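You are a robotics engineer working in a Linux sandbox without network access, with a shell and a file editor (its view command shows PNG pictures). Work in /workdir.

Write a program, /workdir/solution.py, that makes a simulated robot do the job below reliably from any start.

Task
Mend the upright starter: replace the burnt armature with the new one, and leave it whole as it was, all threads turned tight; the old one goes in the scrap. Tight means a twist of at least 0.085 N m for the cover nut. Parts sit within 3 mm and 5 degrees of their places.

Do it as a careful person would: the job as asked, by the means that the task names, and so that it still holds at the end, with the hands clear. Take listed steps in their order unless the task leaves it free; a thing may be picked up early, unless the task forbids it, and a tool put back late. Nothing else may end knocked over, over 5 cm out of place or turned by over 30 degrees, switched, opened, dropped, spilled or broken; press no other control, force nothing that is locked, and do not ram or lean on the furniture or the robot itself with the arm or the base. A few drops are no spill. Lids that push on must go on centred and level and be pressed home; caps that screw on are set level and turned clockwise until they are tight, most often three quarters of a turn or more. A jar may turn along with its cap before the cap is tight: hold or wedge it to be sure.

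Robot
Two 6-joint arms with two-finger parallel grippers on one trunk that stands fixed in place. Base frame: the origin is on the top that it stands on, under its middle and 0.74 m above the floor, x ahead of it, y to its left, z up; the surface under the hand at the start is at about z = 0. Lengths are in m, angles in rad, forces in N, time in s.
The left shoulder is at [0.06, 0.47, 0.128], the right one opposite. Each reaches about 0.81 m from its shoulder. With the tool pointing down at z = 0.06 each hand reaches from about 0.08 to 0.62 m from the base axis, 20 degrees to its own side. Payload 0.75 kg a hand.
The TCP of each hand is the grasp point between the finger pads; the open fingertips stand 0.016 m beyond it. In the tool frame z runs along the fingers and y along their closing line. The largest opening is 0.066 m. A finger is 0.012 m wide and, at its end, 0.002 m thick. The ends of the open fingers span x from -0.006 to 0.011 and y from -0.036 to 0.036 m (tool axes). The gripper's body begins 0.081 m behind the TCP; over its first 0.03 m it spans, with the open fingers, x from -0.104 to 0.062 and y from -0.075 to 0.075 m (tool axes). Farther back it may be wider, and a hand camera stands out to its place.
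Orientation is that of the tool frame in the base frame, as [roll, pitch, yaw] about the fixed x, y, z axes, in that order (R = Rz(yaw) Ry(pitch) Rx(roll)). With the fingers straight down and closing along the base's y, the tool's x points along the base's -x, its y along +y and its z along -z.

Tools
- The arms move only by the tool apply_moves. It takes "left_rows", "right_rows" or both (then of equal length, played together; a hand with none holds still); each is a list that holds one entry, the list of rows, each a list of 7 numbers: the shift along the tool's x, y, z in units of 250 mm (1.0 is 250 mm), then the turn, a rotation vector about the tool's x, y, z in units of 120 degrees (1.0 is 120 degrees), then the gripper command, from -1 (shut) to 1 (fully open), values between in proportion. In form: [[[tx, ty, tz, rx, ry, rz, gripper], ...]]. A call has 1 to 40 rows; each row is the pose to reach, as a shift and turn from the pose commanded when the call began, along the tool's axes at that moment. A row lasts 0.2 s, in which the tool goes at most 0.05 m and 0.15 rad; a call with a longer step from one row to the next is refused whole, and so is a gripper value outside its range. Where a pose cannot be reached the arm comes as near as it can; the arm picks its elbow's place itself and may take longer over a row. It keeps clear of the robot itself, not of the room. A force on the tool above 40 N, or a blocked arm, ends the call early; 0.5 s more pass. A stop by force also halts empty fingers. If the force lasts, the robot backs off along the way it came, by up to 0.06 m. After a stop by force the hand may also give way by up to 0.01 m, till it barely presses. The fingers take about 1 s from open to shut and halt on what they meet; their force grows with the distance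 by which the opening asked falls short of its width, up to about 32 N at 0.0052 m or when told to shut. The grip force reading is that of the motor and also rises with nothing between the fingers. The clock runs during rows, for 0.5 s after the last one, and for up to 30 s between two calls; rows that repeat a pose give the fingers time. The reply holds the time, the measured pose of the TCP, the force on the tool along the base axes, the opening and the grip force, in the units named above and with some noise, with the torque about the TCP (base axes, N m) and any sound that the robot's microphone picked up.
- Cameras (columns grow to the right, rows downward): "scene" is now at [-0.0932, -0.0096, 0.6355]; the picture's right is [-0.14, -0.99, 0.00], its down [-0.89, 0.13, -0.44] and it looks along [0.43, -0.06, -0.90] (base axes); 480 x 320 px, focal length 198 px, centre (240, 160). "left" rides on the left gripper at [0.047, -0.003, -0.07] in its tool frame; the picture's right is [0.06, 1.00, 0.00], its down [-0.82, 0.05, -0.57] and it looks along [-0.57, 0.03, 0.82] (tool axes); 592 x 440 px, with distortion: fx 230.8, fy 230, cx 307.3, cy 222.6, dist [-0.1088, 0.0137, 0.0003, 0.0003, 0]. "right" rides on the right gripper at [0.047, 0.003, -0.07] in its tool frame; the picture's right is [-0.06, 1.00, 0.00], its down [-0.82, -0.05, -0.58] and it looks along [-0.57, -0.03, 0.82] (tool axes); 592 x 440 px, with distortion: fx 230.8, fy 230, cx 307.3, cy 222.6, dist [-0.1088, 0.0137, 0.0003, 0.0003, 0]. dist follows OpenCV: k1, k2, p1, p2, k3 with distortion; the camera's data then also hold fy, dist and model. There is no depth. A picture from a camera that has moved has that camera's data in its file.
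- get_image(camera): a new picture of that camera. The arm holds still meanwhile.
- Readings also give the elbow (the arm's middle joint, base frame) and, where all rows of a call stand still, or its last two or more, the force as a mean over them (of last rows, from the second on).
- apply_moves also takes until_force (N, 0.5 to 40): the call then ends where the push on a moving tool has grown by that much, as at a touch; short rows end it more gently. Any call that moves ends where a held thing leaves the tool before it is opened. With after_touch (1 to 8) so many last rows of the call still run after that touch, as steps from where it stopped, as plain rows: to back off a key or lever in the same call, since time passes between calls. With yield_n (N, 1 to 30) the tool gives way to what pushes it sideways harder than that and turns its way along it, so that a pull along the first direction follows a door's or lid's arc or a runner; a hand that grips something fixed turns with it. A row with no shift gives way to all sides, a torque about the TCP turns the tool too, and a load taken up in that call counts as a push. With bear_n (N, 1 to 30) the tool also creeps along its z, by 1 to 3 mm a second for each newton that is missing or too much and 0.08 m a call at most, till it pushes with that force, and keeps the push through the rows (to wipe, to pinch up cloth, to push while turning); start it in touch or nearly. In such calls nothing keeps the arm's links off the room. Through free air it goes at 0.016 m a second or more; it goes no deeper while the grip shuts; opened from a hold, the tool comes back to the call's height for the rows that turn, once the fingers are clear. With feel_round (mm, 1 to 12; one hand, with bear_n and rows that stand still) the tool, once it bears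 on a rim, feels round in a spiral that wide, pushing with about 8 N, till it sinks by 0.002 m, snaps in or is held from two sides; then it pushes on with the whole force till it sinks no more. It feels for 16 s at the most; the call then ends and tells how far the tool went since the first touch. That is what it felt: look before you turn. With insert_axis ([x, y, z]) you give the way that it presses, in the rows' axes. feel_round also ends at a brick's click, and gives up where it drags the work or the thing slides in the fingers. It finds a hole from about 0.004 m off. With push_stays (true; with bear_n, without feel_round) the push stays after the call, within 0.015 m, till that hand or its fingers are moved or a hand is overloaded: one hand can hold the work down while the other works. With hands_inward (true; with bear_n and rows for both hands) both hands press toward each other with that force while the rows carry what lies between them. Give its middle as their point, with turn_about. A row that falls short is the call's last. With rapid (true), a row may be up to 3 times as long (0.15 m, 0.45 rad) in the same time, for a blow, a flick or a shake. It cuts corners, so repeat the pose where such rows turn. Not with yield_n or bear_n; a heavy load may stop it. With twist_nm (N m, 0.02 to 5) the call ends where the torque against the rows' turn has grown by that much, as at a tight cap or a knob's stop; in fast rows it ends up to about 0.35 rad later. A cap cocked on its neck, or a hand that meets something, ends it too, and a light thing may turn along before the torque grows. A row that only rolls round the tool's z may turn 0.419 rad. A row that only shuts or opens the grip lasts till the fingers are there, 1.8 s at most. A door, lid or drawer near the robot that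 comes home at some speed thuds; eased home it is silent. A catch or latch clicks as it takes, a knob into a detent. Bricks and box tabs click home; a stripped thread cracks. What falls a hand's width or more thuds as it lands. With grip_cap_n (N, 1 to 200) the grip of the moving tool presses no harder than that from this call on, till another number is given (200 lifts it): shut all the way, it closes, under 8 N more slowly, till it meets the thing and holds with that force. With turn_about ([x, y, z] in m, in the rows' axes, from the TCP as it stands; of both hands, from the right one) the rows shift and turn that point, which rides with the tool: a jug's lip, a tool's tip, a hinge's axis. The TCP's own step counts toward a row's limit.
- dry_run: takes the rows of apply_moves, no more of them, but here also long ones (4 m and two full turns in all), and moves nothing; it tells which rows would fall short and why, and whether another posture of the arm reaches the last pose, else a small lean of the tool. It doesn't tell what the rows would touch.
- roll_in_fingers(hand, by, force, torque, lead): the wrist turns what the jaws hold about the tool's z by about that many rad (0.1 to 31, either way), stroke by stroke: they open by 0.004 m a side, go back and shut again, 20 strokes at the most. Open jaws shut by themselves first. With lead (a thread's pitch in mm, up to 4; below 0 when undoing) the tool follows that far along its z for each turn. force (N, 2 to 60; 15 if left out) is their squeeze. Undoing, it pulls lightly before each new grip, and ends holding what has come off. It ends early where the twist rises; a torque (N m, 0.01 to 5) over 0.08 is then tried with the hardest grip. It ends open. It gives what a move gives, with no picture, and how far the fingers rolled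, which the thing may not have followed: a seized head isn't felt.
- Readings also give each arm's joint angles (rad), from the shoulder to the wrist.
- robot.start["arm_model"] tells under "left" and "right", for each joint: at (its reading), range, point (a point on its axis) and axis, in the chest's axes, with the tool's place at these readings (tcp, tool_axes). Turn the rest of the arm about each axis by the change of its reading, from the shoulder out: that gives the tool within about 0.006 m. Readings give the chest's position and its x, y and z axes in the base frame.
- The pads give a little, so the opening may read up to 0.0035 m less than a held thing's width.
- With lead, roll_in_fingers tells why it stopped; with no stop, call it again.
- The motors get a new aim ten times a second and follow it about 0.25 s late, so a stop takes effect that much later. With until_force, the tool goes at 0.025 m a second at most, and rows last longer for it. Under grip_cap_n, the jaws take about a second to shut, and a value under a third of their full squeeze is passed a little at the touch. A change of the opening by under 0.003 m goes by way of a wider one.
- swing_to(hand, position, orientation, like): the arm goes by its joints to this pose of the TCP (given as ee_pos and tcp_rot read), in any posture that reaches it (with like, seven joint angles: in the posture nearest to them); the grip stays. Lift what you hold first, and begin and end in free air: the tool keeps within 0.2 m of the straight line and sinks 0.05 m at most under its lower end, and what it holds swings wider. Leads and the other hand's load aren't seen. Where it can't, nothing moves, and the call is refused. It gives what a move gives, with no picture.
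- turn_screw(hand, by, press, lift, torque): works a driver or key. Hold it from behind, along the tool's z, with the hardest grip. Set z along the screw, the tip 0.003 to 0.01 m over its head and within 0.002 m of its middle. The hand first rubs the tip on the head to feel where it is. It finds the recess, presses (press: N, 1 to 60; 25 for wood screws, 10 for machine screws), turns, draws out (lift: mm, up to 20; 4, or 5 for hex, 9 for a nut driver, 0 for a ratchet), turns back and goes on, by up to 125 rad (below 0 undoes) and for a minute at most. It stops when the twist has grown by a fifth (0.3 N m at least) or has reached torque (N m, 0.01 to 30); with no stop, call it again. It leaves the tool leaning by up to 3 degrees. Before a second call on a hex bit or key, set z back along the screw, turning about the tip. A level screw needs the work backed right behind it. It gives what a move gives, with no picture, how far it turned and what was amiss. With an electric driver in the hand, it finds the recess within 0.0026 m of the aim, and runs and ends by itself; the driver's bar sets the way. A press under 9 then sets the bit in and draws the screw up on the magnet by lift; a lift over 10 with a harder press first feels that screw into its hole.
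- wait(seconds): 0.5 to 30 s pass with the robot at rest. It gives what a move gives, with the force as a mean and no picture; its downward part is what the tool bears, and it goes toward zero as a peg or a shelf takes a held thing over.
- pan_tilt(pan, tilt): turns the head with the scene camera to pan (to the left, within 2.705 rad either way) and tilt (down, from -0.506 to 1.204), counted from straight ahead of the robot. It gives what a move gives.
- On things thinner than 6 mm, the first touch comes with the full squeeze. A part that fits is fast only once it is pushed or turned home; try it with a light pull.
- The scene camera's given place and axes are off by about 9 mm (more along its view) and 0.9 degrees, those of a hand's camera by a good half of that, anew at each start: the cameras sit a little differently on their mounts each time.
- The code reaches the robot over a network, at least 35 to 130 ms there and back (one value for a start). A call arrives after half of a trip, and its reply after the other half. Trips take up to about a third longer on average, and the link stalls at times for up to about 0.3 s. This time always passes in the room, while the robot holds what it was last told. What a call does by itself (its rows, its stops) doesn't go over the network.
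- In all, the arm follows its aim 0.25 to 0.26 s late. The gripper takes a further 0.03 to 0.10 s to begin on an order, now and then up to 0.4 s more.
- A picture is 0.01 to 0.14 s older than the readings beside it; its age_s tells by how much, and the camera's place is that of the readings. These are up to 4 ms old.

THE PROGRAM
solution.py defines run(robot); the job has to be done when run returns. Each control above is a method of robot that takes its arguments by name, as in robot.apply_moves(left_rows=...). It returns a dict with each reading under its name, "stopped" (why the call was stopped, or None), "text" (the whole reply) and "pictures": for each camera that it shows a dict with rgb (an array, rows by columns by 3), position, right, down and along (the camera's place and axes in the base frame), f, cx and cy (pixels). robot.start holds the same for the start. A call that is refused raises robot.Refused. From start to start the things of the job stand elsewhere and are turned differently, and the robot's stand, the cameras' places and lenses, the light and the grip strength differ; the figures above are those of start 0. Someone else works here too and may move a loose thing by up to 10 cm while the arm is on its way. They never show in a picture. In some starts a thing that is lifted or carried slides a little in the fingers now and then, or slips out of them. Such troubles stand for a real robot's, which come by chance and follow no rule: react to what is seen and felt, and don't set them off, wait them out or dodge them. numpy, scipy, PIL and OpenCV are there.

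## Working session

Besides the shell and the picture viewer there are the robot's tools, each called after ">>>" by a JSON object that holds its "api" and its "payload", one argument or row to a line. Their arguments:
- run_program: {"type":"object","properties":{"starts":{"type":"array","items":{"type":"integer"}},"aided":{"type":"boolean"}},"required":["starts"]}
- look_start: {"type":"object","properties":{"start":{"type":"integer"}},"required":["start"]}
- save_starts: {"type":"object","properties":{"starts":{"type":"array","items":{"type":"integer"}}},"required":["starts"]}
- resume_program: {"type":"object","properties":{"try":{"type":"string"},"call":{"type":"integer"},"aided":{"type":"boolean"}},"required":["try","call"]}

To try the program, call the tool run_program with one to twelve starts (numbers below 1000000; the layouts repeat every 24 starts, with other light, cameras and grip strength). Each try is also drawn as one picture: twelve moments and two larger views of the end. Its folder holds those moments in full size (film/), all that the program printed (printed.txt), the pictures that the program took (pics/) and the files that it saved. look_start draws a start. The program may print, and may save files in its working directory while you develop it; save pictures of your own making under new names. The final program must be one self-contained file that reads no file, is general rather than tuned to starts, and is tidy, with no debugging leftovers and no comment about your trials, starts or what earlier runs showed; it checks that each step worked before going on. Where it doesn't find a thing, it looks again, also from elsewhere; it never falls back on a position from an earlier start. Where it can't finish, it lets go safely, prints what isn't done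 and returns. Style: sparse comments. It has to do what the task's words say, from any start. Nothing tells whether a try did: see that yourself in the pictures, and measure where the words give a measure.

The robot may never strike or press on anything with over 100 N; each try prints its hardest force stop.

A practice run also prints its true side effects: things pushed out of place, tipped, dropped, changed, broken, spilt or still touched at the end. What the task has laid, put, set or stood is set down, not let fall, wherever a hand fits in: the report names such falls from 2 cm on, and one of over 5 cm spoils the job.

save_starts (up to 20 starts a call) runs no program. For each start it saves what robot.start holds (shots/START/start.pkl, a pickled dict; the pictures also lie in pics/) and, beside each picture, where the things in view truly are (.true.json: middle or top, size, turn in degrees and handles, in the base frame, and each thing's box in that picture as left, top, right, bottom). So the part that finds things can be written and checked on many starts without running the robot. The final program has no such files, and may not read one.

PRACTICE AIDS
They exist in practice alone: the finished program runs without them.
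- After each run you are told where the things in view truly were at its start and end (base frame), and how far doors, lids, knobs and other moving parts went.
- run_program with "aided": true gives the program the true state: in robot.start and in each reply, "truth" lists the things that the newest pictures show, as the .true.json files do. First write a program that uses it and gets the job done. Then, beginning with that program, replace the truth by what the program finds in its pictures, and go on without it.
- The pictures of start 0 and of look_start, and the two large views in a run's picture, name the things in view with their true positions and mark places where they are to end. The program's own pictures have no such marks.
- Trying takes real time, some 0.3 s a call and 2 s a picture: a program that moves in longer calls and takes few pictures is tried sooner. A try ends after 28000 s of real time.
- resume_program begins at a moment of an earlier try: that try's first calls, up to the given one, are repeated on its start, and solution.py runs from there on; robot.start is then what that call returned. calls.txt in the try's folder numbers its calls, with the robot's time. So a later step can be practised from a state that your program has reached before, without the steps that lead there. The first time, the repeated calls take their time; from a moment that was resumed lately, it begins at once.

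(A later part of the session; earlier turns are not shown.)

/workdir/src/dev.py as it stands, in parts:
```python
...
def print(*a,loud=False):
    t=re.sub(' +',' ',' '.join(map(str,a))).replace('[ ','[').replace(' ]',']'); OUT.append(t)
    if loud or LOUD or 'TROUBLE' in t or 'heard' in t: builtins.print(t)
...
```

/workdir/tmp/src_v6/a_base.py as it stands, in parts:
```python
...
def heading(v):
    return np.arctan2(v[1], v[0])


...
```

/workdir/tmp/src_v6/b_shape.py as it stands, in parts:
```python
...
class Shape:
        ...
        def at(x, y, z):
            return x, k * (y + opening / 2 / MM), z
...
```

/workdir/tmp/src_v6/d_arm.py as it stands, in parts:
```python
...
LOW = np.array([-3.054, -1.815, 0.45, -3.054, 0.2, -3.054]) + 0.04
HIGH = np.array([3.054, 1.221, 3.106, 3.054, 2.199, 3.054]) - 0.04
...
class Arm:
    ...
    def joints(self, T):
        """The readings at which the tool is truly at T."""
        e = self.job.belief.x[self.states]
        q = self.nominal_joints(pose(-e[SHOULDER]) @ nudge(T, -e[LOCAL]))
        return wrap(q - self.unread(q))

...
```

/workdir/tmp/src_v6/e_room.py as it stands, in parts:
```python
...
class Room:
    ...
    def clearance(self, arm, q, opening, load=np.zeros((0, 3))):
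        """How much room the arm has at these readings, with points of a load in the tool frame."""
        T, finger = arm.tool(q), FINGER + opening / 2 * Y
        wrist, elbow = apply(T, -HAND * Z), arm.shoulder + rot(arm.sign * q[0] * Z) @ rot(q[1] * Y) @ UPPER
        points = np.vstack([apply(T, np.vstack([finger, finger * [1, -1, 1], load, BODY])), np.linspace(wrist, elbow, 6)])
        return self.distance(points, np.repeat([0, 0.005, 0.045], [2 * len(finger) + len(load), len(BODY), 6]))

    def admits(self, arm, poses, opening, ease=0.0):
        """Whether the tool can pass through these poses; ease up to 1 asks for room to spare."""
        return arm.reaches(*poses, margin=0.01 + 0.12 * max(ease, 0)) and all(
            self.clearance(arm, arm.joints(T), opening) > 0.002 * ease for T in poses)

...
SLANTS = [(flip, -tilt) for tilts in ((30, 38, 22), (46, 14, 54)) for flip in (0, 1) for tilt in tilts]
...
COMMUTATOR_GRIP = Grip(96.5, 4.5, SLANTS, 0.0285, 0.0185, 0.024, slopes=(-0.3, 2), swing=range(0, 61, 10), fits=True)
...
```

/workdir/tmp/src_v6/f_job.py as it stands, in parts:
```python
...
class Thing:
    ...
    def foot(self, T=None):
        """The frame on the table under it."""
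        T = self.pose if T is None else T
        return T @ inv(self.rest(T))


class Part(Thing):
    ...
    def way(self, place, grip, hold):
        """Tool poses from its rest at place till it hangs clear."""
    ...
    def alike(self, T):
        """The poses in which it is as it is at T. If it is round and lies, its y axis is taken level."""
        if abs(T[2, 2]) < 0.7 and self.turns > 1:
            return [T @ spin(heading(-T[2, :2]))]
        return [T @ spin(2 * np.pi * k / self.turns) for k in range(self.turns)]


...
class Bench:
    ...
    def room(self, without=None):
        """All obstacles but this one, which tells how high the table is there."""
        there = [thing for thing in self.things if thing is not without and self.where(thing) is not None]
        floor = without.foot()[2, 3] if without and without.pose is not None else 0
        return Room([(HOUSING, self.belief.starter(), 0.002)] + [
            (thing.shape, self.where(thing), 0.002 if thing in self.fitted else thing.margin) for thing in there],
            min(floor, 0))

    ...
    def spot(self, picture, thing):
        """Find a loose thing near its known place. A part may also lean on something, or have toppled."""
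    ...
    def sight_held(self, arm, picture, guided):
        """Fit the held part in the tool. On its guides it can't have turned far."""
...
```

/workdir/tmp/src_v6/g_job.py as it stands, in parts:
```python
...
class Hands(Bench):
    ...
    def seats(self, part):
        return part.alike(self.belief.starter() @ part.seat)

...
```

>>> {"api": "run_program", "payload": {
  "starts": [108,109,110,111,112,113,114,115,116,117,118,119]
}}

```text
start 108: the program ran to its end; ended at 1221 s after 605 calls; force stops 0; side effects: none; picture: runs/027_start108/film.png
truly, at the start (base frame, m): starter housing middle [0.215, 0.09, 0.079], turned -100.0 degrees; starter can middle [0.215, 0.09, 0.086], turned -100.0 degrees; new armature middle [0.353, -0.032, 0.018], turned 29.0 degrees; brush plate middle [0.215, 0.09, 0.118], turned -100.0 degrees; starter end cover middle [0.215, 0.09, 0.134], turned -100.0 degrees; cover nut middle [0.221, 0.125, 0.152], turned -100.0 degrees; cover nut middle [0.208, 0.056, 0.152], turned -100.0 degrees; scrap top [0.223, -0.332, 0.004], turned -79.0 degrees; armature block middle [0.195, -0.136, 0.02], turned -65.0 degrees; scrap tray middle [0.223, -0.332, 0.018], turned -79.0 degrees; steel plate middle [0.273, 0.435, 0.021], turned -94.0 degrees; starter leaflet middle [0.592, -0.063, 0.133], turned -79.0 degrees; pressure plate middle [0.413, 0.435, 0.032], turned -80.0 degrees; ribbed plate rest middle [0.343, 0.505, 0.01], turned -90.0 degrees
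truly, at the end (base frame, m): starter housing middle [0.215, 0.09, 0.079], turned -100.0 degrees; starter can middle [0.214, 0.09, 0.086], turned -100.0 degrees; brush plate middle [0.214, 0.089, 0.118], turned -100.0 degrees; starter end cover middle [0.215, 0.09, 0.134], turned -100.0 degrees; cover nut middle [0.221, 0.125, 0.152], turned 117.0 degrees; cover nut middle [0.208, 0.056, 0.152], turned 79.0 degrees; burnt armature middle [0.224, -0.335, 0.022], turned -180.0 degrees; scrap top [0.223, -0.332, 0.004], turned -79.0 degrees; steel plate middle [0.273, 0.435, 0.021], turned -94.0 degrees; pressure plate middle [0.413, 0.435, 0.032], turned -80.0 degrees; ribbed plate rest middle [0.343, 0.505, 0.01], turned -90.0 degrees; steel plate middle [0.273, 0.575, 0.021], turned -83.0 degrees; steel plate middle [0.413, 0.575, 0.021], turned -78.0 degrees; scrap tray middle [0.223, -0.332, 0.018], turned -79.0 degrees
DONE

start 109: the program ran to its end; ended at 1309 s after 663 calls; force stops 0; side effects: none; picture: runs/027_start109/film.png
truly, at the start (base frame, m): starter housing middle [0.344, 0.095, 0.079], turned -85.0 degrees; starter can middle [0.344, 0.095, 0.086], turned -85.0 degrees; new armature middle [0.361, -0.039, 0.018], turned 165.0 degrees; brush plate middle [0.344, 0.095, 0.118], turned -85.0 degrees; starter end cover middle [0.344, 0.095, 0.134], turned -85.0 degrees; cover nut middle [0.341, 0.13, 0.152], turned -85.0 degrees; cover nut middle [0.347, 0.06, 0.152], turned -85.0 degrees; scrap top [0.302, -0.337, 0.004], turned -79.0 degrees; armature block middle [0.321, -0.156, 0.02], turned -113.0 degrees; starter leaflet middle [0.577, 0.051, 0.133], turned -99.0 degrees; scrap tray middle [0.302, -0.337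, 0.018], turned -79.0 degrees; steel plate middle [0.273, 0.385, 0.021], turned -94.0 degrees; pressure plate middle [0.413, 0.385, 0.032], turned -80.0 degrees
truly, at the end (base frame, m): starter housing middle [0.344, 0.095, 0.079], turned -86.0 degrees; starter can middle [0.343, 0.096, 0.086], turned -86.0 degrees; brush plate middle [0.343, 0.095, 0.118], turned -86.0 degrees; starter end cover middle [0.343, 0.096, 0.134], turned -86.0 degrees; cover nut middle [0.341, 0.13, 0.152], turned 74.0 degrees; cover nut middle [0.347, 0.06, 0.152], turned 112.0 degrees; burnt armature middle [0.305, -0.33, 0.022], turned 179.0 degrees; scrap top [0.303, -0.335, 0.004], turned -79.0 degrees; steel plate middle [0.273, 0.385, 0.021], turned -94.0 degrees; pressure plate middle [0.413, 0.385, 0.032], turned -80.0 degrees; steel plate middle [0.273, 0.525, 0.021], turned -83.0 degrees; ribbed plate rest middle [0.343, 0.455, 0.01], turned -90.0 degrees; steel plate middle [0.413, 0.525, 0.021], turned -78.0 degrees; scrap tray middle [0.303, -0.335, 0.018], turned -79.0 degrees; clutch basket middle [0.278, 0.71, 0.048], turned -90.0 degrees
DONE

start 110: the program ran to its end; ended at 1246 s after 648 calls; force stops 0; side effects: none; picture: runs/027_start110/film.png
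truly, at the start (base frame, m): starter housing middle [0.227, 0.045, 0.079], turned -48.0 degrees; starter can middle [0.227, 0.045, 0.086], turned -48.0 degrees; new armature middle [0.389, -0.171, 0.018], turned 178.0 degrees; brush plate middle [0.227, 0.046, 0.118], turned -48.0 degrees; starter end cover middle [0.227, 0.046, 0.134], turned -48.0 degrees; cover nut middle [0.204, 0.072, 0.152], turned -48.0 degrees; cover nut middle [0.25, 0.019, 0.152], turned -48.0 degrees; scrap top [0.36, -0.378, 0.004], turned -115.0 degrees; armature block middle [0.248, -0.156, 0.02], turned -73.0 degrees; starter leaflet middle [0.573, 0.077, 0.133], turned -87.0 degrees; scrap tray middle [0.36, -0.378, 0.018], turned -115.0 degrees; steel plate middle [0.273, 0.385, 0.021], turned -94.0 degrees; pressure plate middle [0.413, 0.385, 0.032], turned -80.0 degrees
truly, at the end (base frame, m): starter housing middle [0.227, 0.046, 0.079], turned -48.0 degrees; starter can middle [0.227, 0.046, 0.086], turned -49.0 degrees; brush plate middle [0.226, 0.046, 0.118], turned -48.0 degrees; starter end cover middle [0.226, 0.045, 0.134], turned -49.0 degrees; cover nut middle [0.204, 0.072, 0.152], turned 103.0 degrees; cover nut middle [0.25, 0.019, 0.152], turned 128.0 degrees; burnt armature middle [0.365, -0.374, 0.022], turned -37.0 degrees; scrap top [0.36, -0.378, 0.004], turned -115.0 degrees; steel plate middle [0.273, 0.385, 0.021], turned -94.0 degrees; pressure plate middle [0.413, 0.385, 0.032], turned -80.0 degrees; steel plate middle [0.273, 0.525, 0.021], turned -83.0 degrees; ribbed plate rest middle [0.343, 0.455, 0.01], turned -90.0 degrees; scrap tray middle [0.36, -0.378, 0.018], turned -115.0 degrees; steel plate middle [0.413, 0.525, 0.021], turned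 -78.0 degrees; clutch basket middle [0.278, 0.71, 0.048], turned -90.0 degrees
DONE

start 111: the program ran to its end; ended at 1230 s after 623 calls; force stops 0; side effects: none; picture: runs/027_start111/film.png
truly, at the start (base frame, m): starter housing middle [0.322, 0.08, 0.079], turned -135.0 degrees; starter can middle [0.322, 0.08, 0.086], turned -135.0 degrees; new armature middle [0.111, 0.075, 0.018], turned -127.0 degrees; brush plate middle [0.323, 0.08, 0.118], turned -135.0 degrees; starter end cover middle [0.323, 0.08, 0.134], turned -135.0 degrees; cover nut middle [0.347, 0.105, 0.152], turned -135.0 degrees; cover nut middle [0.298, 0.055, 0.152], turned -135.0 degrees; scrap top [0.19, -0.332, 0.004], turned -69.0 degrees; scrap tray middle [0.19, -0.332, 0.018], turned -69.0 degrees; armature block middle [0.217, -0.106, 0.02], turned -87.0 degrees; starter leaflet middle [0.569, 0.05, 0.133], turned -91.0 degrees; steel plate middle [0.223, 0.435, 0.021], turned -94.0 degrees; pressure plate middle [0.363, 0.435, 0.032], turned -80.0 degrees
truly, at the end (base frame, m): starter housing middle [0.322, 0.08, 0.079], turned -135.0 degrees; starter can middle [0.322, 0.081, 0.086], turned -134.0 degrees; brush plate middle [0.323, 0.081, 0.118], turned -135.0 degrees; starter end cover middle [0.322, 0.08, 0.134], turned -135.0 degrees; cover nut middle [0.347, 0.105, 0.152], turned 2.0 degrees; cover nut middle [0.298, 0.055, 0.152], turned 19.0 degrees; burnt armature middle [0.193, -0.326, 0.022], turned -159.0 degrees; scrap top [0.19, -0.331, 0.004], turned -69.0 degrees; pressure plate middle [0.363, 0.435, 0.032], turned -80.0 degrees; steel plate middle [0.223, 0.435, 0.021], turned -94.0 degrees; ribbed plate rest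 middle [0.293, 0.505, 0.01], turned -90.0 degrees; steel plate middle [0.363, 0.575, 0.021], turned -78.0 degrees; steel plate middle [0.223, 0.575, 0.021], turned -83.0 degrees; scrap tray middle [0.19, -0.331, 0.018], turned -69.0 degrees
DONE

start 112: the program ran to its end; ended at 1302 s after 659 calls; force stops 0; side effects: none; picture: runs/027_start112/film.png
truly, at the start (base frame, m): starter housing middle [0.189, 0.048, 0.079], turned -86.0 degrees; starter can middle [0.189, 0.048, 0.086], turned -86.0 degrees; new armature middle [0.372, -0.09, 0.018], turned -172.0 degrees; brush plate middle [0.189, 0.048, 0.118], turned -86.0 degrees; starter end cover middle [0.189, 0.048, 0.134], turned -86.0 degrees; cover nut middle [0.187, 0.083, 0.152], turned -86.0 degrees; cover nut middle [0.192, 0.013, 0.152], turned -86.0 degrees; scrap top [0.275, -0.366, 0.004], turned -82.0 degrees; armature block middle [0.221, -0.193, 0.02], turned -94.0 degrees; scrap tray middle [0.275, -0.366, 0.018], turned -82.0 degrees; starter leaflet middle [0.585, 0.021, 0.133], turned -95.0 degrees; steel plate middle [0.273, 0.385, 0.021], turned -94.0 degrees; pressure plate middle [0.413, 0.385, 0.032], turned -80.0 degrees
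truly, at the end (base frame, m): starter housing middle [0.189, 0.048, 0.079], turned -86.0 degrees; starter can middle [0.189, 0.048, 0.086], turned -86.0 degrees; brush plate middle [0.19, 0.047, 0.118], turned -86.0 degrees; starter end cover middle [0.19, 0.048, 0.134], turned -86.0 degrees; cover nut middle [0.187, 0.083, 0.152], turned 94.0 degrees; cover nut middle [0.192, 0.013, 0.152], turned -8.0 degrees; burnt armature middle [0.279, -0.369, 0.022], turned -4.0 degrees; scrap top [0.275, -0.366, 0.004], turned -82.0 degrees; steel plate middle [0.273, 0.385, 0.021], turned -94.0 degrees; pressure plate middle [0.413, 0.385, 0.032], turned -80.0 degrees; steel plate middle [0.273, 0.525, 0.021], turned -83.0 degrees; ribbed plate rest middle [0.343, 0.455, 0.01], turned -90.0 degrees; steel plate middle [0.413, 0.525, 0.021], turned -78.0 degrees; scrap tray middle [0.275, -0.366, 0.018], turned -82.0 degrees; clutch basket middle [0.278, 0.71, 0.048], turned -90.0 degrees; armature block middle [0.221, -0.193, 0.02], turned -94.0 degrees
280 TROUBLE the new armature doesn't sit in its place
DONE

start 113: the program ran to its end; ended at 1315 s after 692 calls; force stops 0; side effects: none; picture: runs/027_start113/film.png
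truly, at the start (base frame, m): starter housing middle [0.301, 0.003, 0.079], turned -115.0 degrees; starter can middle [0.301, 0.003, 0.086], turned -115.0 degrees; new armature middle [0.396, -0.157, 0.018], turned 149.0 degrees; brush plate middle [0.301, 0.003, 0.118], turned -115.0 degrees; starter end cover middle [0.301, 0.003, 0.134], turned -115.0 degrees; cover nut middle [0.316, 0.035, 0.152], turned -115.0 degrees; cover nut middle [0.286, -0.029, 0.152], turned -115.0 degrees; scrap top [0.386, -0.37, 0.004], turned -94.0 degrees; steel plate middle [0.413, 0.525, 0.021], turned -78.0 degrees; pressure plate middle [0.413, 0.385, 0.032], turned -80.0 degrees; armature block middle [0.285, -0.175, 0.02], turned -108.0 degrees; ribbed plate rest middle [0.343, 0.455, 0.01], turned -90.0 degrees; steel plate middle [0.273, 0.525, 0.021], turned -83.0 degrees; steel plate middle [0.273, 0.385, 0.021], turned -94.0 degrees; scrap tray middle [0.386, -0.37, 0.018], turned -94.0 degrees; spring and bolt board middle [0.432, 0.71, 0.013], turned -90.0 degrees
truly, at the end (base frame, m): starter housing middle [0.301, 0.003, 0.079], turned -115.0 degrees; starter can middle [0.302, 0.003, 0.086], turned -115.0 degrees; brush plate middle [0.301, 0.003, 0.118], turned -115.0 degrees; starter end cover middle [0.301, 0.003, 0.134], turned -115.0 degrees; cover nut middle [0.316, 0.035, 0.152], turned 59.0 degrees; cover nut middle [0.286, -0.029, 0.152], turned 18.0 degrees; burnt armature middle [0.392, -0.367, 0.022], turned -173.0 degrees; scrap top [0.386, -0.37, 0.004], turned -94.0 degrees; steel plate middle [0.273, 0.385, 0.021], turned -94.0 degrees; pressure plate middle [0.413, 0.385, 0.032], turned -80.0 degrees; steel plate middle [0.273, 0.525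, 0.021], turned -83.0 degrees; ribbed plate rest middle [0.343, 0.455, 0.01], turned -90.0 degrees; steel plate middle [0.413, 0.525, 0.021], turned -78.0 degrees; scrap tray middle [0.386, -0.37, 0.018], turned -94.0 degrees; clutch basket middle [0.278, 0.71, 0.048], turned -90.0 degrees; armature block middle [0.285, -0.175, 0.02], turned -108.0 degrees
DONE

start 114: the program ran to its end; ended at 1583 s after 795 calls; force stops 0; side effects: none; picture: runs/027_start114/film.png
truly, at the start (base frame, m): starter housing middle [0.376, 0.069, 0.079], turned -133.0 degrees; starter can middle [0.376, 0.069, 0.086], turned -133.0 degrees; new armature middle [0.215, -0.084, 0.018], turned 14.0 degrees; brush plate middle [0.376, 0.069, 0.118], turned -133.0 degrees; starter end cover middle [0.376, 0.069, 0.134], turned -133.0 degrees; cover nut middle [0.4, 0.095, 0.152], turned -133.0 degrees; cover nut middle [0.352, 0.044, 0.152], turned -133.0 degrees; scrap top [0.165, -0.272, 0.004], turned -105.0 degrees; armature block middle [0.33, -0.23, 0.02], turned -107.0 degrees; scrap tray middle [0.165, -0.272, 0.018], turned -105.0 degrees; steel plate middle [0.273, 0.335, 0.021], turned -94.0 degrees; pressure plate middle [0.413, 0.335, 0.032], turned -80.0 degrees; starter leaflet middle [0.608, 0.033, 0.133], turned -87.0 degrees; ribbed plate rest middle [0.343, 0.405, 0.01], turned -90.0 degrees
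truly, at the end (base frame, m): starter housing middle [0.375, 0.07, 0.079], turned -133.0 degrees; starter can middle [0.375, 0.07, 0.086], turned -133.0 degrees; brush plate middle [0.375, 0.07, 0.118], turned -133.0 degrees; starter end cover middle [0.375, 0.07, 0.134], turned 47.0 degrees; cover nut middle [0.399, 0.095, 0.152], turned -120.0 degrees; cover nut middle [0.352, 0.044, 0.152], turned 19.0 degrees; burnt armature middle [0.167, -0.26, 0.022], turned 176.0 degrees; scrap top [0.165, -0.271, 0.004], turned -105.0 degrees; steel plate middle [0.273, 0.475, 0.021], turned -83.0 degrees; steel plate middle [0.413, 0.475, 0.021], turned -78.0 degrees; ribbed plate rest middle [0.343, 0.405, 0.01], turned -90.0 degrees; steel plate middle [0.273, 0.335, 0.021], turned -94.0 degrees; pressure plate middle [0.413, 0.335, 0.032], turned -80.0 degrees; clutch basket middle [0.278, 0.66, 0.048], turned -90.0 degrees; armature block middle [0.33, -0.23, 0.02], turned -107.0 degrees; scrap tray middle [0.165, -0.271, 0.018], turned -105.0 degrees
258 TROUBLE the new armature can't be put in place as it is held
289 TROUBLE the new armature can't be put in place as it is held
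320 TROUBLE the new armature can't be put in place as it is held
357 TROUBLE the new armature can't be put in place as it is held
469 TROUBLE the left arm was stopped in row 10 (left hand): the held thing left the tool
DONE

start 115: the program ran to its end; ended at 1238 s after 611 calls; force stops 0; side effects: none; picture: runs/027_start115/film.png
truly, at the start (base frame, m): starter housing middle [0.159, 0.103, 0.079], turned -118.0 degrees; starter can middle [0.159, 0.103, 0.086], turned -118.0 degrees; new armature middle [0.191, -0.07, 0.018], turned 173.0 degrees; brush plate middle [0.159, 0.103, 0.118], turned -118.0 degrees; starter end cover middle [0.159, 0.103, 0.134], turned -118.0 degrees; cover nut middle [0.175, 0.134, 0.152], turned -118.0 degrees; scrap top [0.262, -0.358, 0.004], turned -84.0 degrees; armature block middle [0.298, -0.149, 0.02], turned -88.0 degrees; starter leaflet middle [0.496, -0.076, 0.133], turned -102.0 degrees; scrap tray middle [0.262, -0.358, 0.018], turned -84.0 degrees; steel plate middle [0.273, 0.385, 0.021], turned -94.0 degrees; pressure plate middle [0.413, 0.385, 0.032], turned -80.0 degrees
truly, at the end (base frame, m): starter housing middle [0.159, 0.103, 0.079], turned -118.0 degrees; starter can middle [0.159, 0.103, 0.086], turned -118.0 degrees; brush plate middle [0.159, 0.102, 0.118], turned -118.0 degrees; starter end cover middle [0.159, 0.102, 0.134], turned -118.0 degrees; cover nut middle [0.175, 0.134, 0.152], turned -2.0 degrees; cover nut middle [0.142, 0.072, 0.152], turned 65.0 degrees; burnt armature middle [0.269, -0.355, 0.022], turned -162.0 degrees; scrap top [0.263, -0.356, 0.004], turned -84.0 degrees; steel plate middle [0.273, 0.385, 0.021], turned -94.0 degrees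; pressure plate middle [0.413, 0.385, 0.032], turned -80.0 degrees; steel plate middle [0.273, 0.525, 0.021], turned -83.0 degrees; ribbed plate rest middle [0.343, 0.455, 0.01], turned -90.0 degrees; steel plate middle [0.413, 0.525, 0.021], turned -78.0 degrees; scrap tray middle [0.263, -0.356, 0.018], turned -84.0 degrees; clutch basket middle [0.278, 0.71, 0.048], turned -90.0 degrees
DONE

start 116: the program ran to its end; ended at 1318 s after 671 calls; force stops 0; side effects: none; picture: runs/027_start116/film.png
truly, at the start (base frame, m): starter housing middle [0.266, 0.113, 0.079], turned -169.0 degrees; starter can middle [0.266, 0.113, 0.086], turned -169.0 degrees; new armature middle [0.311, -0.093, 0.018], turned -28.0 degrees; brush plate middle [0.266, 0.113, 0.118], turned -169.0 degrees; starter end cover middle [0.266, 0.113, 0.134], turned -169.0 degrees; cover nut middle [0.301, 0.12, 0.152], turned -169.0 degrees; cover nut middle [0.232, 0.106, 0.152], turned -169.0 degrees; scrap top [0.287, -0.336, 0.004], turned -87.0 degrees; armature block middle [0.231, -0.093, 0.02], turned -124.0 degrees; starter leaflet middle [0.551, 0.038, 0.133], turned -99.0 degrees; scrap tray middle [0.287, -0.336, 0.018], turned -87.0 degrees; pressure plate middle [0.363, 0.435, 0.032], turned -80.0 degrees; steel plate middle [0.223, 0.435, 0.021], turned -94.0 degrees; ribbed plate rest middle [0.293, 0.505, 0.01], turned -90.0 degrees
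truly, at the end (base frame, m): starter housing middle [0.266, 0.113, 0.079], turned -169.0 degrees; starter can middle [0.266, 0.114, 0.086], turned -169.0 degrees; brush plate middle [0.266, 0.114, 0.118], turned -169.0 degrees; starter end cover middle [0.266, 0.114, 0.134], turned -169.0 degrees; cover nut middle [0.301, 0.12, 0.152], turned -41.0 degrees; cover nut middle [0.232, 0.107, 0.152], turned 8.0 degrees; burnt armature middle [0.291, -0.336, 0.022], turned -9.0 degrees; scrap top [0.288, -0.335, 0.004], turned -87.0 degrees; pressure plate middle [0.363, 0.435, 0.032], turned -80.0 degrees; steel plate middle [0.223, 0.435, 0.021], turned -94.0 degrees; ribbed plate rest middle [0.293, 0.505, 0.01], turned -90.0 degrees; steel plate middle [0.363, 0.575, 0.021], turned -78.0 degrees; scrap tray middle [0.288, -0.335, 0.018], turned -87.0 degrees; steel plate middle [0.223, 0.575, 0.021], turned -83.0 degrees
DONE

start 117: the program ran to its end; ended at 1321 s after 650 calls; force stops 0; side effects: none; picture: runs/027_start117/film.png
truly, at the start (base frame, m): starter housing middle [0.369, 0.105, 0.079], turned -134.0 degrees; starter can middle [0.369, 0.105, 0.086], turned -134.0 degrees; new armature middle [0.117, -0.125, 0.018], turned -137.0 degrees; brush plate middle [0.369, 0.105, 0.118], turned -134.0 degrees; starter end cover middle [0.369, 0.105, 0.134], turned -134.0 degrees; cover nut middle [0.393, 0.13, 0.152], turned -134.0 degrees; cover nut middle [0.344, 0.08, 0.152], turned -134.0 degrees; scrap top [0.299, -0.353, 0.004], turned -71.0 degrees; armature block middle [0.272, -0.114, 0.02], turned -96.0 degrees; scrap tray middle [0.299, -0.353, 0.018], turned -71.0 degrees; starter leaflet middle [0.599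, 0.07, 0.133], turned -94.0 degrees; steel plate middle [0.273, 0.435, 0.021], turned -94.0 degrees; pressure plate middle [0.413, 0.435, 0.032], turned -80.0 degrees; ribbed plate rest middle [0.343, 0.505, 0.01], turned -90.0 degrees
truly, at the end (base frame, m): starter housing middle [0.369, 0.105, 0.079], turned -134.0 degrees; starter can middle [0.368, 0.104, 0.086], turned -134.0 degrees; brush plate middle [0.369, 0.104, 0.118], turned -134.0 degrees; starter end cover middle [0.369, 0.104, 0.134], turned -134.0 degrees; cover nut middle [0.393, 0.13, 0.152], turned 12.0 degrees; cover nut middle [0.344, 0.08, 0.152], turned 75.0 degrees; burnt armature middle [0.303, -0.345, 0.022], turned -169.0 degrees; scrap top [0.3, -0.352, 0.004], turned -71.0 degrees; steel plate middle [0.273, 0.435, 0.021], turned -94.0 degrees; pressure plate middle [0.413, 0.435, 0.032], turned -80.0 degrees; ribbed plate rest middle [0.343, 0.505, 0.01], turned -90.0 degrees; scrap tray middle [0.3, -0.352, 0.018], turned -71.0 degrees; steel plate middle [0.273, 0.575, 0.021], turned -83.0 degrees; steel plate middle [0.413, 0.575, 0.021], turned -78.0 degrees
DONE

start 118: the program ran to its end; ended at 1342 s after 687 calls; force stops 0; side effects: none; picture: runs/027_start118/film.png
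truly, at the start (base frame, m): starter housing middle [0.194, 0.12, 0.079], turned -158.0 degrees; starter can middle [0.194, 0.12, 0.086], turned -158.0 degrees; new armature middle [0.344, -0.028, 0.018], turned -167.0 degrees; brush plate middle [0.194, 0.12, 0.118], turned -158.0 degrees; starter end cover middle [0.194, 0.12, 0.134], turned -158.0 degrees; cover nut middle [0.227, 0.133, 0.152], turned -158.0 degrees; cover nut middle [0.162, 0.107, 0.152], turned -158.0 degrees; scrap top [0.279, -0.325, 0.004], turned -94.0 degrees; armature block middle [0.237, -0.077, 0.02], turned -62.0 degrees; starter leaflet middle [0.534, 0.024, 0.133], turned -88.0 degrees; pressure plate middle [0.363, 0.435, 0.032], turned -80.0 degrees; steel plate middle [0.223, 0.435, 0.021], turned -94.0 degrees; scrap tray middle [0.279, -0.325, 0.018], turned -94.0 degrees; ribbed plate rest middle [0.293, 0.505, 0.01], turned -90.0 degrees
truly, at the end (base frame, m): starter housing middle [0.194, 0.12, 0.079], turned -158.0 degrees; starter can middle [0.194, 0.119, 0.086], turned -158.0 degrees; brush plate middle [0.194, 0.12, 0.118], turned -158.0 degrees; starter end cover middle [0.194, 0.12, 0.134], turned -159.0 degrees; cover nut middle [0.227, 0.133, 0.152], turned 92.0 degrees; cover nut middle [0.162, 0.107, 0.152], turned 26.0 degrees; burnt armature middle [0.282, -0.321, 0.022], turned 9.0 degrees; scrap top [0.28, -0.324, 0.004], turned -94.0 degrees; pressure plate middle [0.363, 0.435, 0.032], turned -80.0 degrees; steel plate middle [0.223, 0.435, 0.021], turned -94.0 degrees; ribbed plate rest middle [0.293, 0.505, 0.01], turned -90.0 degrees; steel plate middle [0.363, 0.575, 0.021], turned -78.0 degrees; scrap tray middle [0.28, -0.324, 0.018], turned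 -94.0 degrees; steel plate middle [0.223, 0.575, 0.021], turned -83.0 degrees
DONE

start 119: the program ran to its end; ended at 1193 s after 608 calls; force stops 0; side effects: none; picture: runs/027_start119/film.png
truly, at the start (base frame, m): starter housing middle [0.269, 0.114, 0.079], turned -108.0 degrees; starter can middle [0.269, 0.114, 0.086], turned -108.0 degrees; new armature middle [0.118, -0.044, 0.018], turned 53.0 degrees; brush plate middle [0.269, 0.114, 0.118], turned -108.0 degrees; starter end cover middle [0.269, 0.114, 0.134], turned -108.0 degrees; cover nut middle [0.28, 0.148, 0.152], turned -108.0 degrees; cover nut middle [0.258, 0.081, 0.152], turned -108.0 degrees; scrap top [0.36, -0.294, 0.004], turned -86.0 degrees; armature block middle [0.33, -0.064, 0.02], turned -93.0 degrees; starter leaflet middle [0.562, 0.083, 0.133], turned -89.0 degrees; steel plate middle [0.273, 0.385, 0.021], turned -94.0 degrees; pressure plate middle [0.413, 0.385, 0.032], turned -80.0 degrees; scrap tray middle [0.36, -0.294, 0.018], turned -86.0 degrees; ribbed plate rest middle [0.343, 0.455, 0.01], turned -90.0 degrees
truly, at the end (base frame, m): starter housing middle [0.269, 0.114, 0.079], turned -108.0 degrees; starter can middle [0.269, 0.114, 0.086], turned -108.0 degrees; brush plate middle [0.27, 0.114, 0.118], turned -108.0 degrees; starter end cover middle [0.27, 0.114, 0.134], turned -108.0 degrees; cover nut middle [0.28, 0.148, 0.152], turned 23.0 degrees; burnt armature middle [0.364, -0.286, 0.022], turned -164.0 degrees; scrap top [0.36, -0.293, 0.004], turned -86.0 degrees; steel plate middle [0.273, 0.385, 0.021], turned -94.0 degrees; pressure plate middle [0.413, 0.385, 0.032], turned -80.0 degrees; steel plate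 middle [0.273, 0.525, 0.021], turned -83.0 degrees; ribbed plate rest middle [0.343, 0.455, 0.01], turned -90.0 degrees; steel plate middle [0.413, 0.525, 0.021], turned -78.0 degrees; scrap tray middle [0.36, -0.293, 0.018], turned -86.0 degrees; clutch basket middle [0.278, 0.71, 0.048], turned -90.0 degrees
DONE
```

```bash
cd /workdir/src; awk '$1>=245 && $1<=300' ../runs/027_start112/out.txt | grep -v "learn" | cut -c1-135 | awk '!/lower/ || NR%3==0' | head -40; echo; awk '$1>=238 && $1<=400' ../runs/027_start114/out.txt | grep -v "learn\|lower" | cut -c1-135 | awk '$1!=p || /round|TROU/ {print} {p=$1}' | head -60
```

```text
246 held new armature 0.54 m 0 [-0.23 -0.44 0.12] [0.15 -0.07 0.2]
246 held new armature 0.51 m 0 [-0.19 -0.37 0.12] [0.13 -0.04 0.17]
254 aimed r z 116.0 err [-0.5 -0.4 -1.] [-0. 0.1 0.] F [0.3, 3.4, -1.7] Tz -0.06 op 0.0209
257 lower r z 101.2 err [-0.7 -0.9 -1.5] [-0.1 0.1 0.1] F [-1.5, -4.3, -2.4] Tz -0.05 op 0.0209
260 lower r z 89.0 err [-0. -0.8 -0.5] [-0.1 0.1 -0.1] F [-0.3, 1.4, 1.0] Tz -0.02 op 0.0209
263 lower r z 75.4 err [0.2 -0.8 -0.9] [-0.3 0.1 -0.1] F [0.6, -0.3, -0.1] Tz -0.07 op 0.0209
266 lower r z 63.4 err [-0.4 -1. 0.4] [-0.2 0.1 0.1] F [-0.1, -0.2, 0.7] Tz -0.08 op 0.0209
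269 lower r z 50.2 err [-0. -0.1 0.4] [0.1 0.1 -0.1] F [0.9, 0.4, 1.2] Tz -0.03 op 0.0209
272 lower r z 36.6 err [0.2 -0.6 -0.1] [0.3 -0.1 0.] F [0.4, 1.6, 0.6] Tz 0.02 op 0.0209
275 lower r z 31.6 err [-0.2 1.1 8.1] [0.9 -0.1 -0.2] F [1.1, -3.8, 8.0] Tz 0.09 op 0.0209
276 held new armature 0.48 m 1 [-4.27 -0.92 -3.02] [0.36 -2.82 0.41]
276 short 4.0 r z 32.0 F [1.1, -3.8, 8.0] Tz 0.09 op 0.0209
280 seated new armature 0.50 m 7 [-0.73 0.46 6.29] [-0.03 0.22 0.]
280 TROUBLE the new armature doesn't sit in its place
285 spot new armature 0.48 m 2 [-0.71 -1.58 2.17] [0.05 0.32 -1.71] 0.74 1.00
285 spot new armature 0.43 m 6 [4.94 -9.96 10.38] [-3.97 -2.54 0.02] 0.57 0.99
287 round new armature l z 139.7 err [-0.3 0.5 -0.5] [0.2 0.1 0.] F [-1.5, 3.7, -1.9] Tz 0.09 op 0.0284
288 pinched l z 139.8 F [-0.4, 1.4, 0.5] Tz -0.12 op 0.0213
289 lifted l z 126.1 err [1. -0.3 1.1] [-0.4 -0.2 0.5] F [0.8, -0.4, -3.7] Tz -0.01 op 0.0213
290 held new armature 0.54 m 6 [-6.62 -0.23 2.15] [0.11 -2.89 0.17]
290 held new armature 0.55 m 1 [-6.74 -0.65 2.54] [0.29 -2.84 0.3]
292 held new armature 0.54 m 0 [2. -0.39 0.38] [0.13 1. 0.16]
292 held new armature 0.54 m 0 [2. -0.45 0.37] [0.16 1. 0.18]
294 held new armature 0.60 m 0 [-1.46 -0.95 -0.09] [0.38 -0.67 0.37]
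297 aimed l z 117.1 err [0. -0.1 0.] [-0.1 0.1 0.2] F [1.7, -3.4, -1.6] Tz 0.04 op 0.0213
300 lower l z 103.6 err [-0.4 0.5 -0.2] [0.1 0. -0.1] F [1.2, -2.1, 1.3] Tz 0.0 op 0.0213

248 spot burnt armature 0.51 m 2 [1.8 -1.5 -2.97] [0.09 -0.01 -1.01] 0.67 -0.00
250 spot new armature 0.65 m 1 [-0.13 0.56 -1.16] [0.24 0.06 0.28] 0.92 -0.00
253 round new armature r z 28.0 err [0.1 -0. -0.2] [-0. -0. 0.1] F [0.9, 1.4, -1.2] Tz 0.07 op 0.0288
254 pinched r z 28.2 F [2.8, 5.2, 0.0] Tz 0.03 op 0.0218
257 lifted r z 16.8 err [-0.4 -1.9 0.5] [-0.1 0.1 -0.1] F [-1.5, -5.2, -5.8] Tz -0.03 op 0.0211
258 held new armature 0.54 m 10 [-11.3 -0.34 4.71] [0.07 -8.55 -0.23]
258 TROUBLE the new armature can't be put in place as it is held
262 held new armature 0.55 m 0 [-0.04 0. -0.08] [-0. -0.06 0.]
264 held new armature 0.55 m 0 [-0.49 -0.12 0.36] [0.08 -0.22 -0.05]
276 spot new armature 0.46 m 1 [1. 1.88 -2.11] [-0. -0.12 -1.84] 0.71 0.00
278 spot new armature 0.49 m 0 [0.58 -0.23 0.21] [-0. -0.1 0.16] 0.78 0.00
282 round new armature r z 26.3 err [-0.3 -0.3 -0.1] [-0.1 -0.2 -0.1] F [0.7, -0.7, 0.6] Tz 0.0 op 0.029
283 pinched r z 26.3 F [0.5, -4.5, -0.2] Tz 0.02 op 0.0212
286 lifted r z 13.6 err [-0.3 0.4 -0.6] [-0. 0. 0.2] F [-0.3, 1.3, -5.4] Tz 0.08 op 0.0209
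287 held new armature 0.49 m 1 [-0.04 -0.06 1.01] [0. -0.94 -0.02]
289 held new armature 0.51 m 5 [-4.76 -0.85 6.33] [0.4 -4.5 -0.35]
289 TROUBLE the new armature can't be put in place as it is held
292 held new armature 0.50 m 0 [0.12 -0.06 -0.] [0.03 0.11 -0.03]
294 held new armature 0.46 m 0 [-0.35 0.15 0.3] [-0.09 -0.19 0.07]
304 spot new armature 0.54 m 1 [-0.15 0.5 -1.56] [-0.12 0.07 -0.75] 0.53 -0.00
306 spot new armature 0.57 m 0 [-0.19 0.04 0.67] [-0.18 0.11 -0.27] 0.70 -0.01
315 round new armature r z 29.1 err [0.8 -0.3 -0.] [0.1 0. -0.] F [-3.7, -2.5, -1.8] Tz -0.04 op 0.029
316 pinched r z 30.6 F [-0.2, 0.3, -0.4] Tz -0.03 op 0.0212
319 lifted r z 18.6 err [0.5 0.1 1.4] [0.2 0.1 -0.] F [-4.3, -3.8, -6.4] Tz 0.01 op 0.0209
320 held new armature 0.47 m 2 [-2.62 -0.47 3.53] [0.11 -2.81 -0.25]
320 TROUBLE the new armature can't be put in place as it is held
324 held new armature 0.46 m 0 [-0.17 0.25 -0.24] [-0.09 -0.2 0.11]
326 held new armature 0.47 m 2 [-6.47 -0.25 4.01] [0.19 -4.37 -0.04]
328 held new armature 0.47 m 0 [0.46 -0.15 -0.01] [0.06 0.35 -0.06]
339 spot new armature 0.52 m 1 [-0.06 0.07 -1.42] [-0.17 0.1 -0.64] 0.44 -0.00
341 spot new armature 0.55 m 0 [-0.58 0.75 0.26] [-0.14 0.09 -0.56] 0.66 -0.01
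350 round new armature r z 29.9 err [0.5 -0.1 0.9] [0. -0.1 0.] F [-1.1, -0.5, -1.8] Tz 0.04 op 0.029
351 pinched r z 29.0 F [7.8, 7.5, 0.0] Tz -0.03 op 0.0212
354 lifted r z 20.4 err [-0. -0.2 3.5] [0.3 -0.1 -0.] F [-2.9, -1.4, -4.2] Tz -0.01 op 0.0209
355 held new armature 0.48 m 1 [0.15 -0.88 1.03] [0.27 -0.76 -0.4]
357 held new armature 0.48 m 2 [-6.13 0.25 3.77] [-0.04 -4.43 0.17]
357 TROUBLE the new armature can't be put in place as it is held
360 held new armature 0.47 m 0 [-0.02 0.17 -0.02] [-0.06 0. 0.07]
362 held new armature 0.48 m 0 [-0.26 -0.24 0.24] [0.13 -0.12 -0.11]
372 spot new armature 0.62 m 4 [1.21 1.25 -4.1] [-0.01 0.01 -0.09] 0.37 -0.00
374 spot new armature 0.62 m 0 [-0.54 0.27 -1.1] [-0.01 0.01 -0.28] 0.46 -0.00
378 round new armature r z 28.9 err [-0. 0.1 -0.1] [0. -0. 0.] F [2.3, 2.7, -0.6] Tz -0.02 op 0.029
379 pinched r z 29.0 F [-4.2, -5.2, 0.7] Tz -0.01 op 0.0212
382 lifted r z 20.7 err [-1.1 -1.2 3.9] [0.2 -0.1 0.1] F [-2.3, -1.6, -3.5] Tz 0.02 op 0.0209
383 held new armature 0.48 m 0 [0.02 -0.76 0.77] [0.24 -0.29 -0.32]
385 held new armature 0.44 m 0 [0.34 0.47 -0.2] [-0.18 0.23 0.23]
387 held new armature 0.43 m 0 [0.11 -0.02 -0.08] [-0. 0.07 0.01]
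395 aimed r z 119.8 err [-0.2 -0.5 2.8] [-0.2 -0. -0.] F [-0.2, 0.6, -3.1] Tz 0.07 op 0.0209
```

```bash
cd /workdir/src; grep -h "seated new" ../runs/02[0-7]*/out.txt | tr -d '[]' | awk '{print $10"/"$5}' | sort -n | tr '\n' ' '; echo; cat > t48.py <<'EOF'
from t38 import *
for n in (250,278,306,374):
    job,A,pic=at('027_start114',n); part=job.new; job.spot(pic,part); room=job.room(part); here=part.alike(part.pose)[0]
    print(n,part.foot()[:3,3].round(2),round(np.degrees(heading(here[:3,2]))))
    for arm in job.arms:
        row=[]
        for (f,t),h in zip(SLANTS,COMMUTATOR_GRIP.holds):
            ok=lambda pl,e: room.admits(arm,part.way(pl,COMMUTATOR_GRIP,h),COMMUTATOR_GRIP.wide,e)
            best=lambda pls: max([e for e in (-1.5,0,.4,1) if any(ok(p,e) for p in pls)],default=-9)
            row.append('%d/%d:%g,%g'%(f,t,best([here]),best(job.seats(part))))
        print(' ',arm.side,*row)
for n in (258,289,320,383):
    job,A,pic=at('027_start114',n); job.sight_held(A,pic,False); print(n,A.side,A.hold[:3,2].round(2),np.degrees(np.arccos(-A.hold[2,2])).round(1))
job,A,pic=at('027_start114',258); part=job.new; room=job.room()
for S in job.seats(part):
    W=part.way(S,A.style,A.hold); qs=np.array([A.joints(T) for T in W]); m=np.minimum(qs-LOW,HIGH-qs)
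    if m.min()>-.15: print(round(np.degrees(heading(S[:3,0]))),m.min(0).round(2),[round(room.clearance(A,q,A.style.wide)*1e3) for q in qs])
EOF
python t48.py; python util.py 027_start112 3 2 150,120,450,330 276 280 285
```

```text
-0.14/0.61 -0.03/0.72 -0.02/0.75 0.01/0.70 0.05/0.66 0.23/0.71 0.26/0.73 0.28/0.70 0.3/0.71 0.33/0.57 0.37/0.65 0.4/0.71 0.42/0.71 0.47/0.65 0.48/0.63 0.53/0.60 0.57/0.57 0.59/0.62 0.59/0.63 0.64/0.72 0.81/0.64 0.83/0.60 0.85/0.76 0.88/0.63 0.92/0.62 0.95/0.69 0.98/0.46 1.03/0.76 1.06/0.59 1.19/0.57 1.21/0.52 1.24/0.69 1.25/0.67 1.29/0.60 1.3/0.46 1.34/0.60 1.39/0.58 1.39/0.59 1.41/0.69 1.42/0.55 1.46/0.63 1.47/0.59 1.57/0.51 1.62/0.63 1.65/0.63 1.86/0.56 1.91/0.69 2.02/0.65 2.03/0.61 2.45/0.67 2.57/0.56 2.79/0.53 2.87/0.53 3.06/0.55 3.46/0.56 3.8/0.57 4.76/0.52 4.76/0.55 6.29/0.50 
250 [ 0.21 -0.09 -0.  ] -77
  left 0/-30:-9,0.4 0/-38:-9,0.4 0/-22:-9,0.4 1/-30:-9,0.4 1/-38:-9,0.4 1/-22:-9,1 0/-46:1,0.4 0/-14:-9,1 0/-54:1,0.4 1/-46:-9,0.4 1/-14:-9,1 1/-54:-9,0.4
  right 0/-30:1,0.4 0/-38:1,0.4 0/-22:1,-9 1/-30:1,0.4 1/-38:1,0.4 1/-22:1,-9 0/-46:1,0.4 0/-14:1,-9 0/-54:1,0.4 1/-46:1,0.4 1/-14:1,-9 1/-54:1,0.4
278 [ 0.06 -0.11 -0.  ] -2
  left 0/-30:-9,0.4 0/-38:-9,0.4 0/-22:-9,0.4 1/-30:-9,0.4 1/-38:-9,0.4 1/-22:-9,1 0/-46:-9,0.4 0/-14:-9,1 0/-54:-9,0.4 1/-46:-9,0.4 1/-14:-9,1 1/-54:-9,0.4
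  right 0/-30:1,0.4 0/-38:1,0.4 0/-22:1,-9 1/-30:1,0.4 1/-38:1,0.4 1/-22:1,-9 0/-46:1,0.4 0/-14:1,-9 0/-54:1,0.4 1/-46:1,0.4 1/-14:1,-9 1/-54:1,0.4
306 [ 0.42 -0.1  -0.  ] 59
  left 0/-30:-9,0.4 0/-38:-9,0.4 0/-22:-9,0.4 1/-30:-9,0.4 1/-38:-9,0.4 1/-22:-9,1 0/-46:-9,0.4 0/-14:-9,1 0/-54:-9,0.4 1/-46:-9,0.4 1/-14:-9,1 1/-54:-9,0.4
  right 0/-30:1,0.4 0/-38:1,0.4 0/-22:0.4,-9 1/-30:0.4,0.4 1/-38:1,0.4 1/-22:0.4,-9 0/-46:1,0.4 0/-14:-9,-9 0/-54:1,0.4 1/-46:1,0.4 1/-14:-9,-9 1/-54:1,0.4
374 [ 0.42 -0.1  -0.  ] 59
  left 0/-30:-9,0.4 0/-38:-9,0.4 0/-22:-9,0.4 1/-30:-9,0.4 1/-38:-9,0.4 1/-22:-9,1 0/-46:-9,0.4 0/-14:-9,1 0/-54:-9,0.4 1/-46:-9,0.4 1/-14:-9,1 1/-54:-9,0.4
  right 0/-30:1,0.4 0/-38:1,0.4 0/-22:0,-9 1/-30:0.4,0.4 1/-38:1,0.4 1/-22:0.4,-9 0/-46:1,0.4 0/-14:-9,-9 0/-54:1,0.4 1/-46:1,0.4 1/-14:-9,-9 1/-54:1,0.4
258 right [-0.37  0.   -0.93] 21.5
289 right [-0.42  0.01 -0.91] 24.6
320 right [-0.46  0.   -0.89] 27.2
383 right [-0.5   0.01 -0.87] 29.7
32 [ 1.89  0.4  -0.05  2.73  0.7   2.39] [2, 12, 26, 30]
47 [1.94 0.51 0.14 2.88 0.71 2.73] [2, 16, 28, 30]
62 [1.99 0.53 0.17 2.95 0.68 2.92] [2, 12, 26, 30]
77 [2.04 0.48 0.1  2.77 0.74 2.55] [-3, 9, 23, 30]
```

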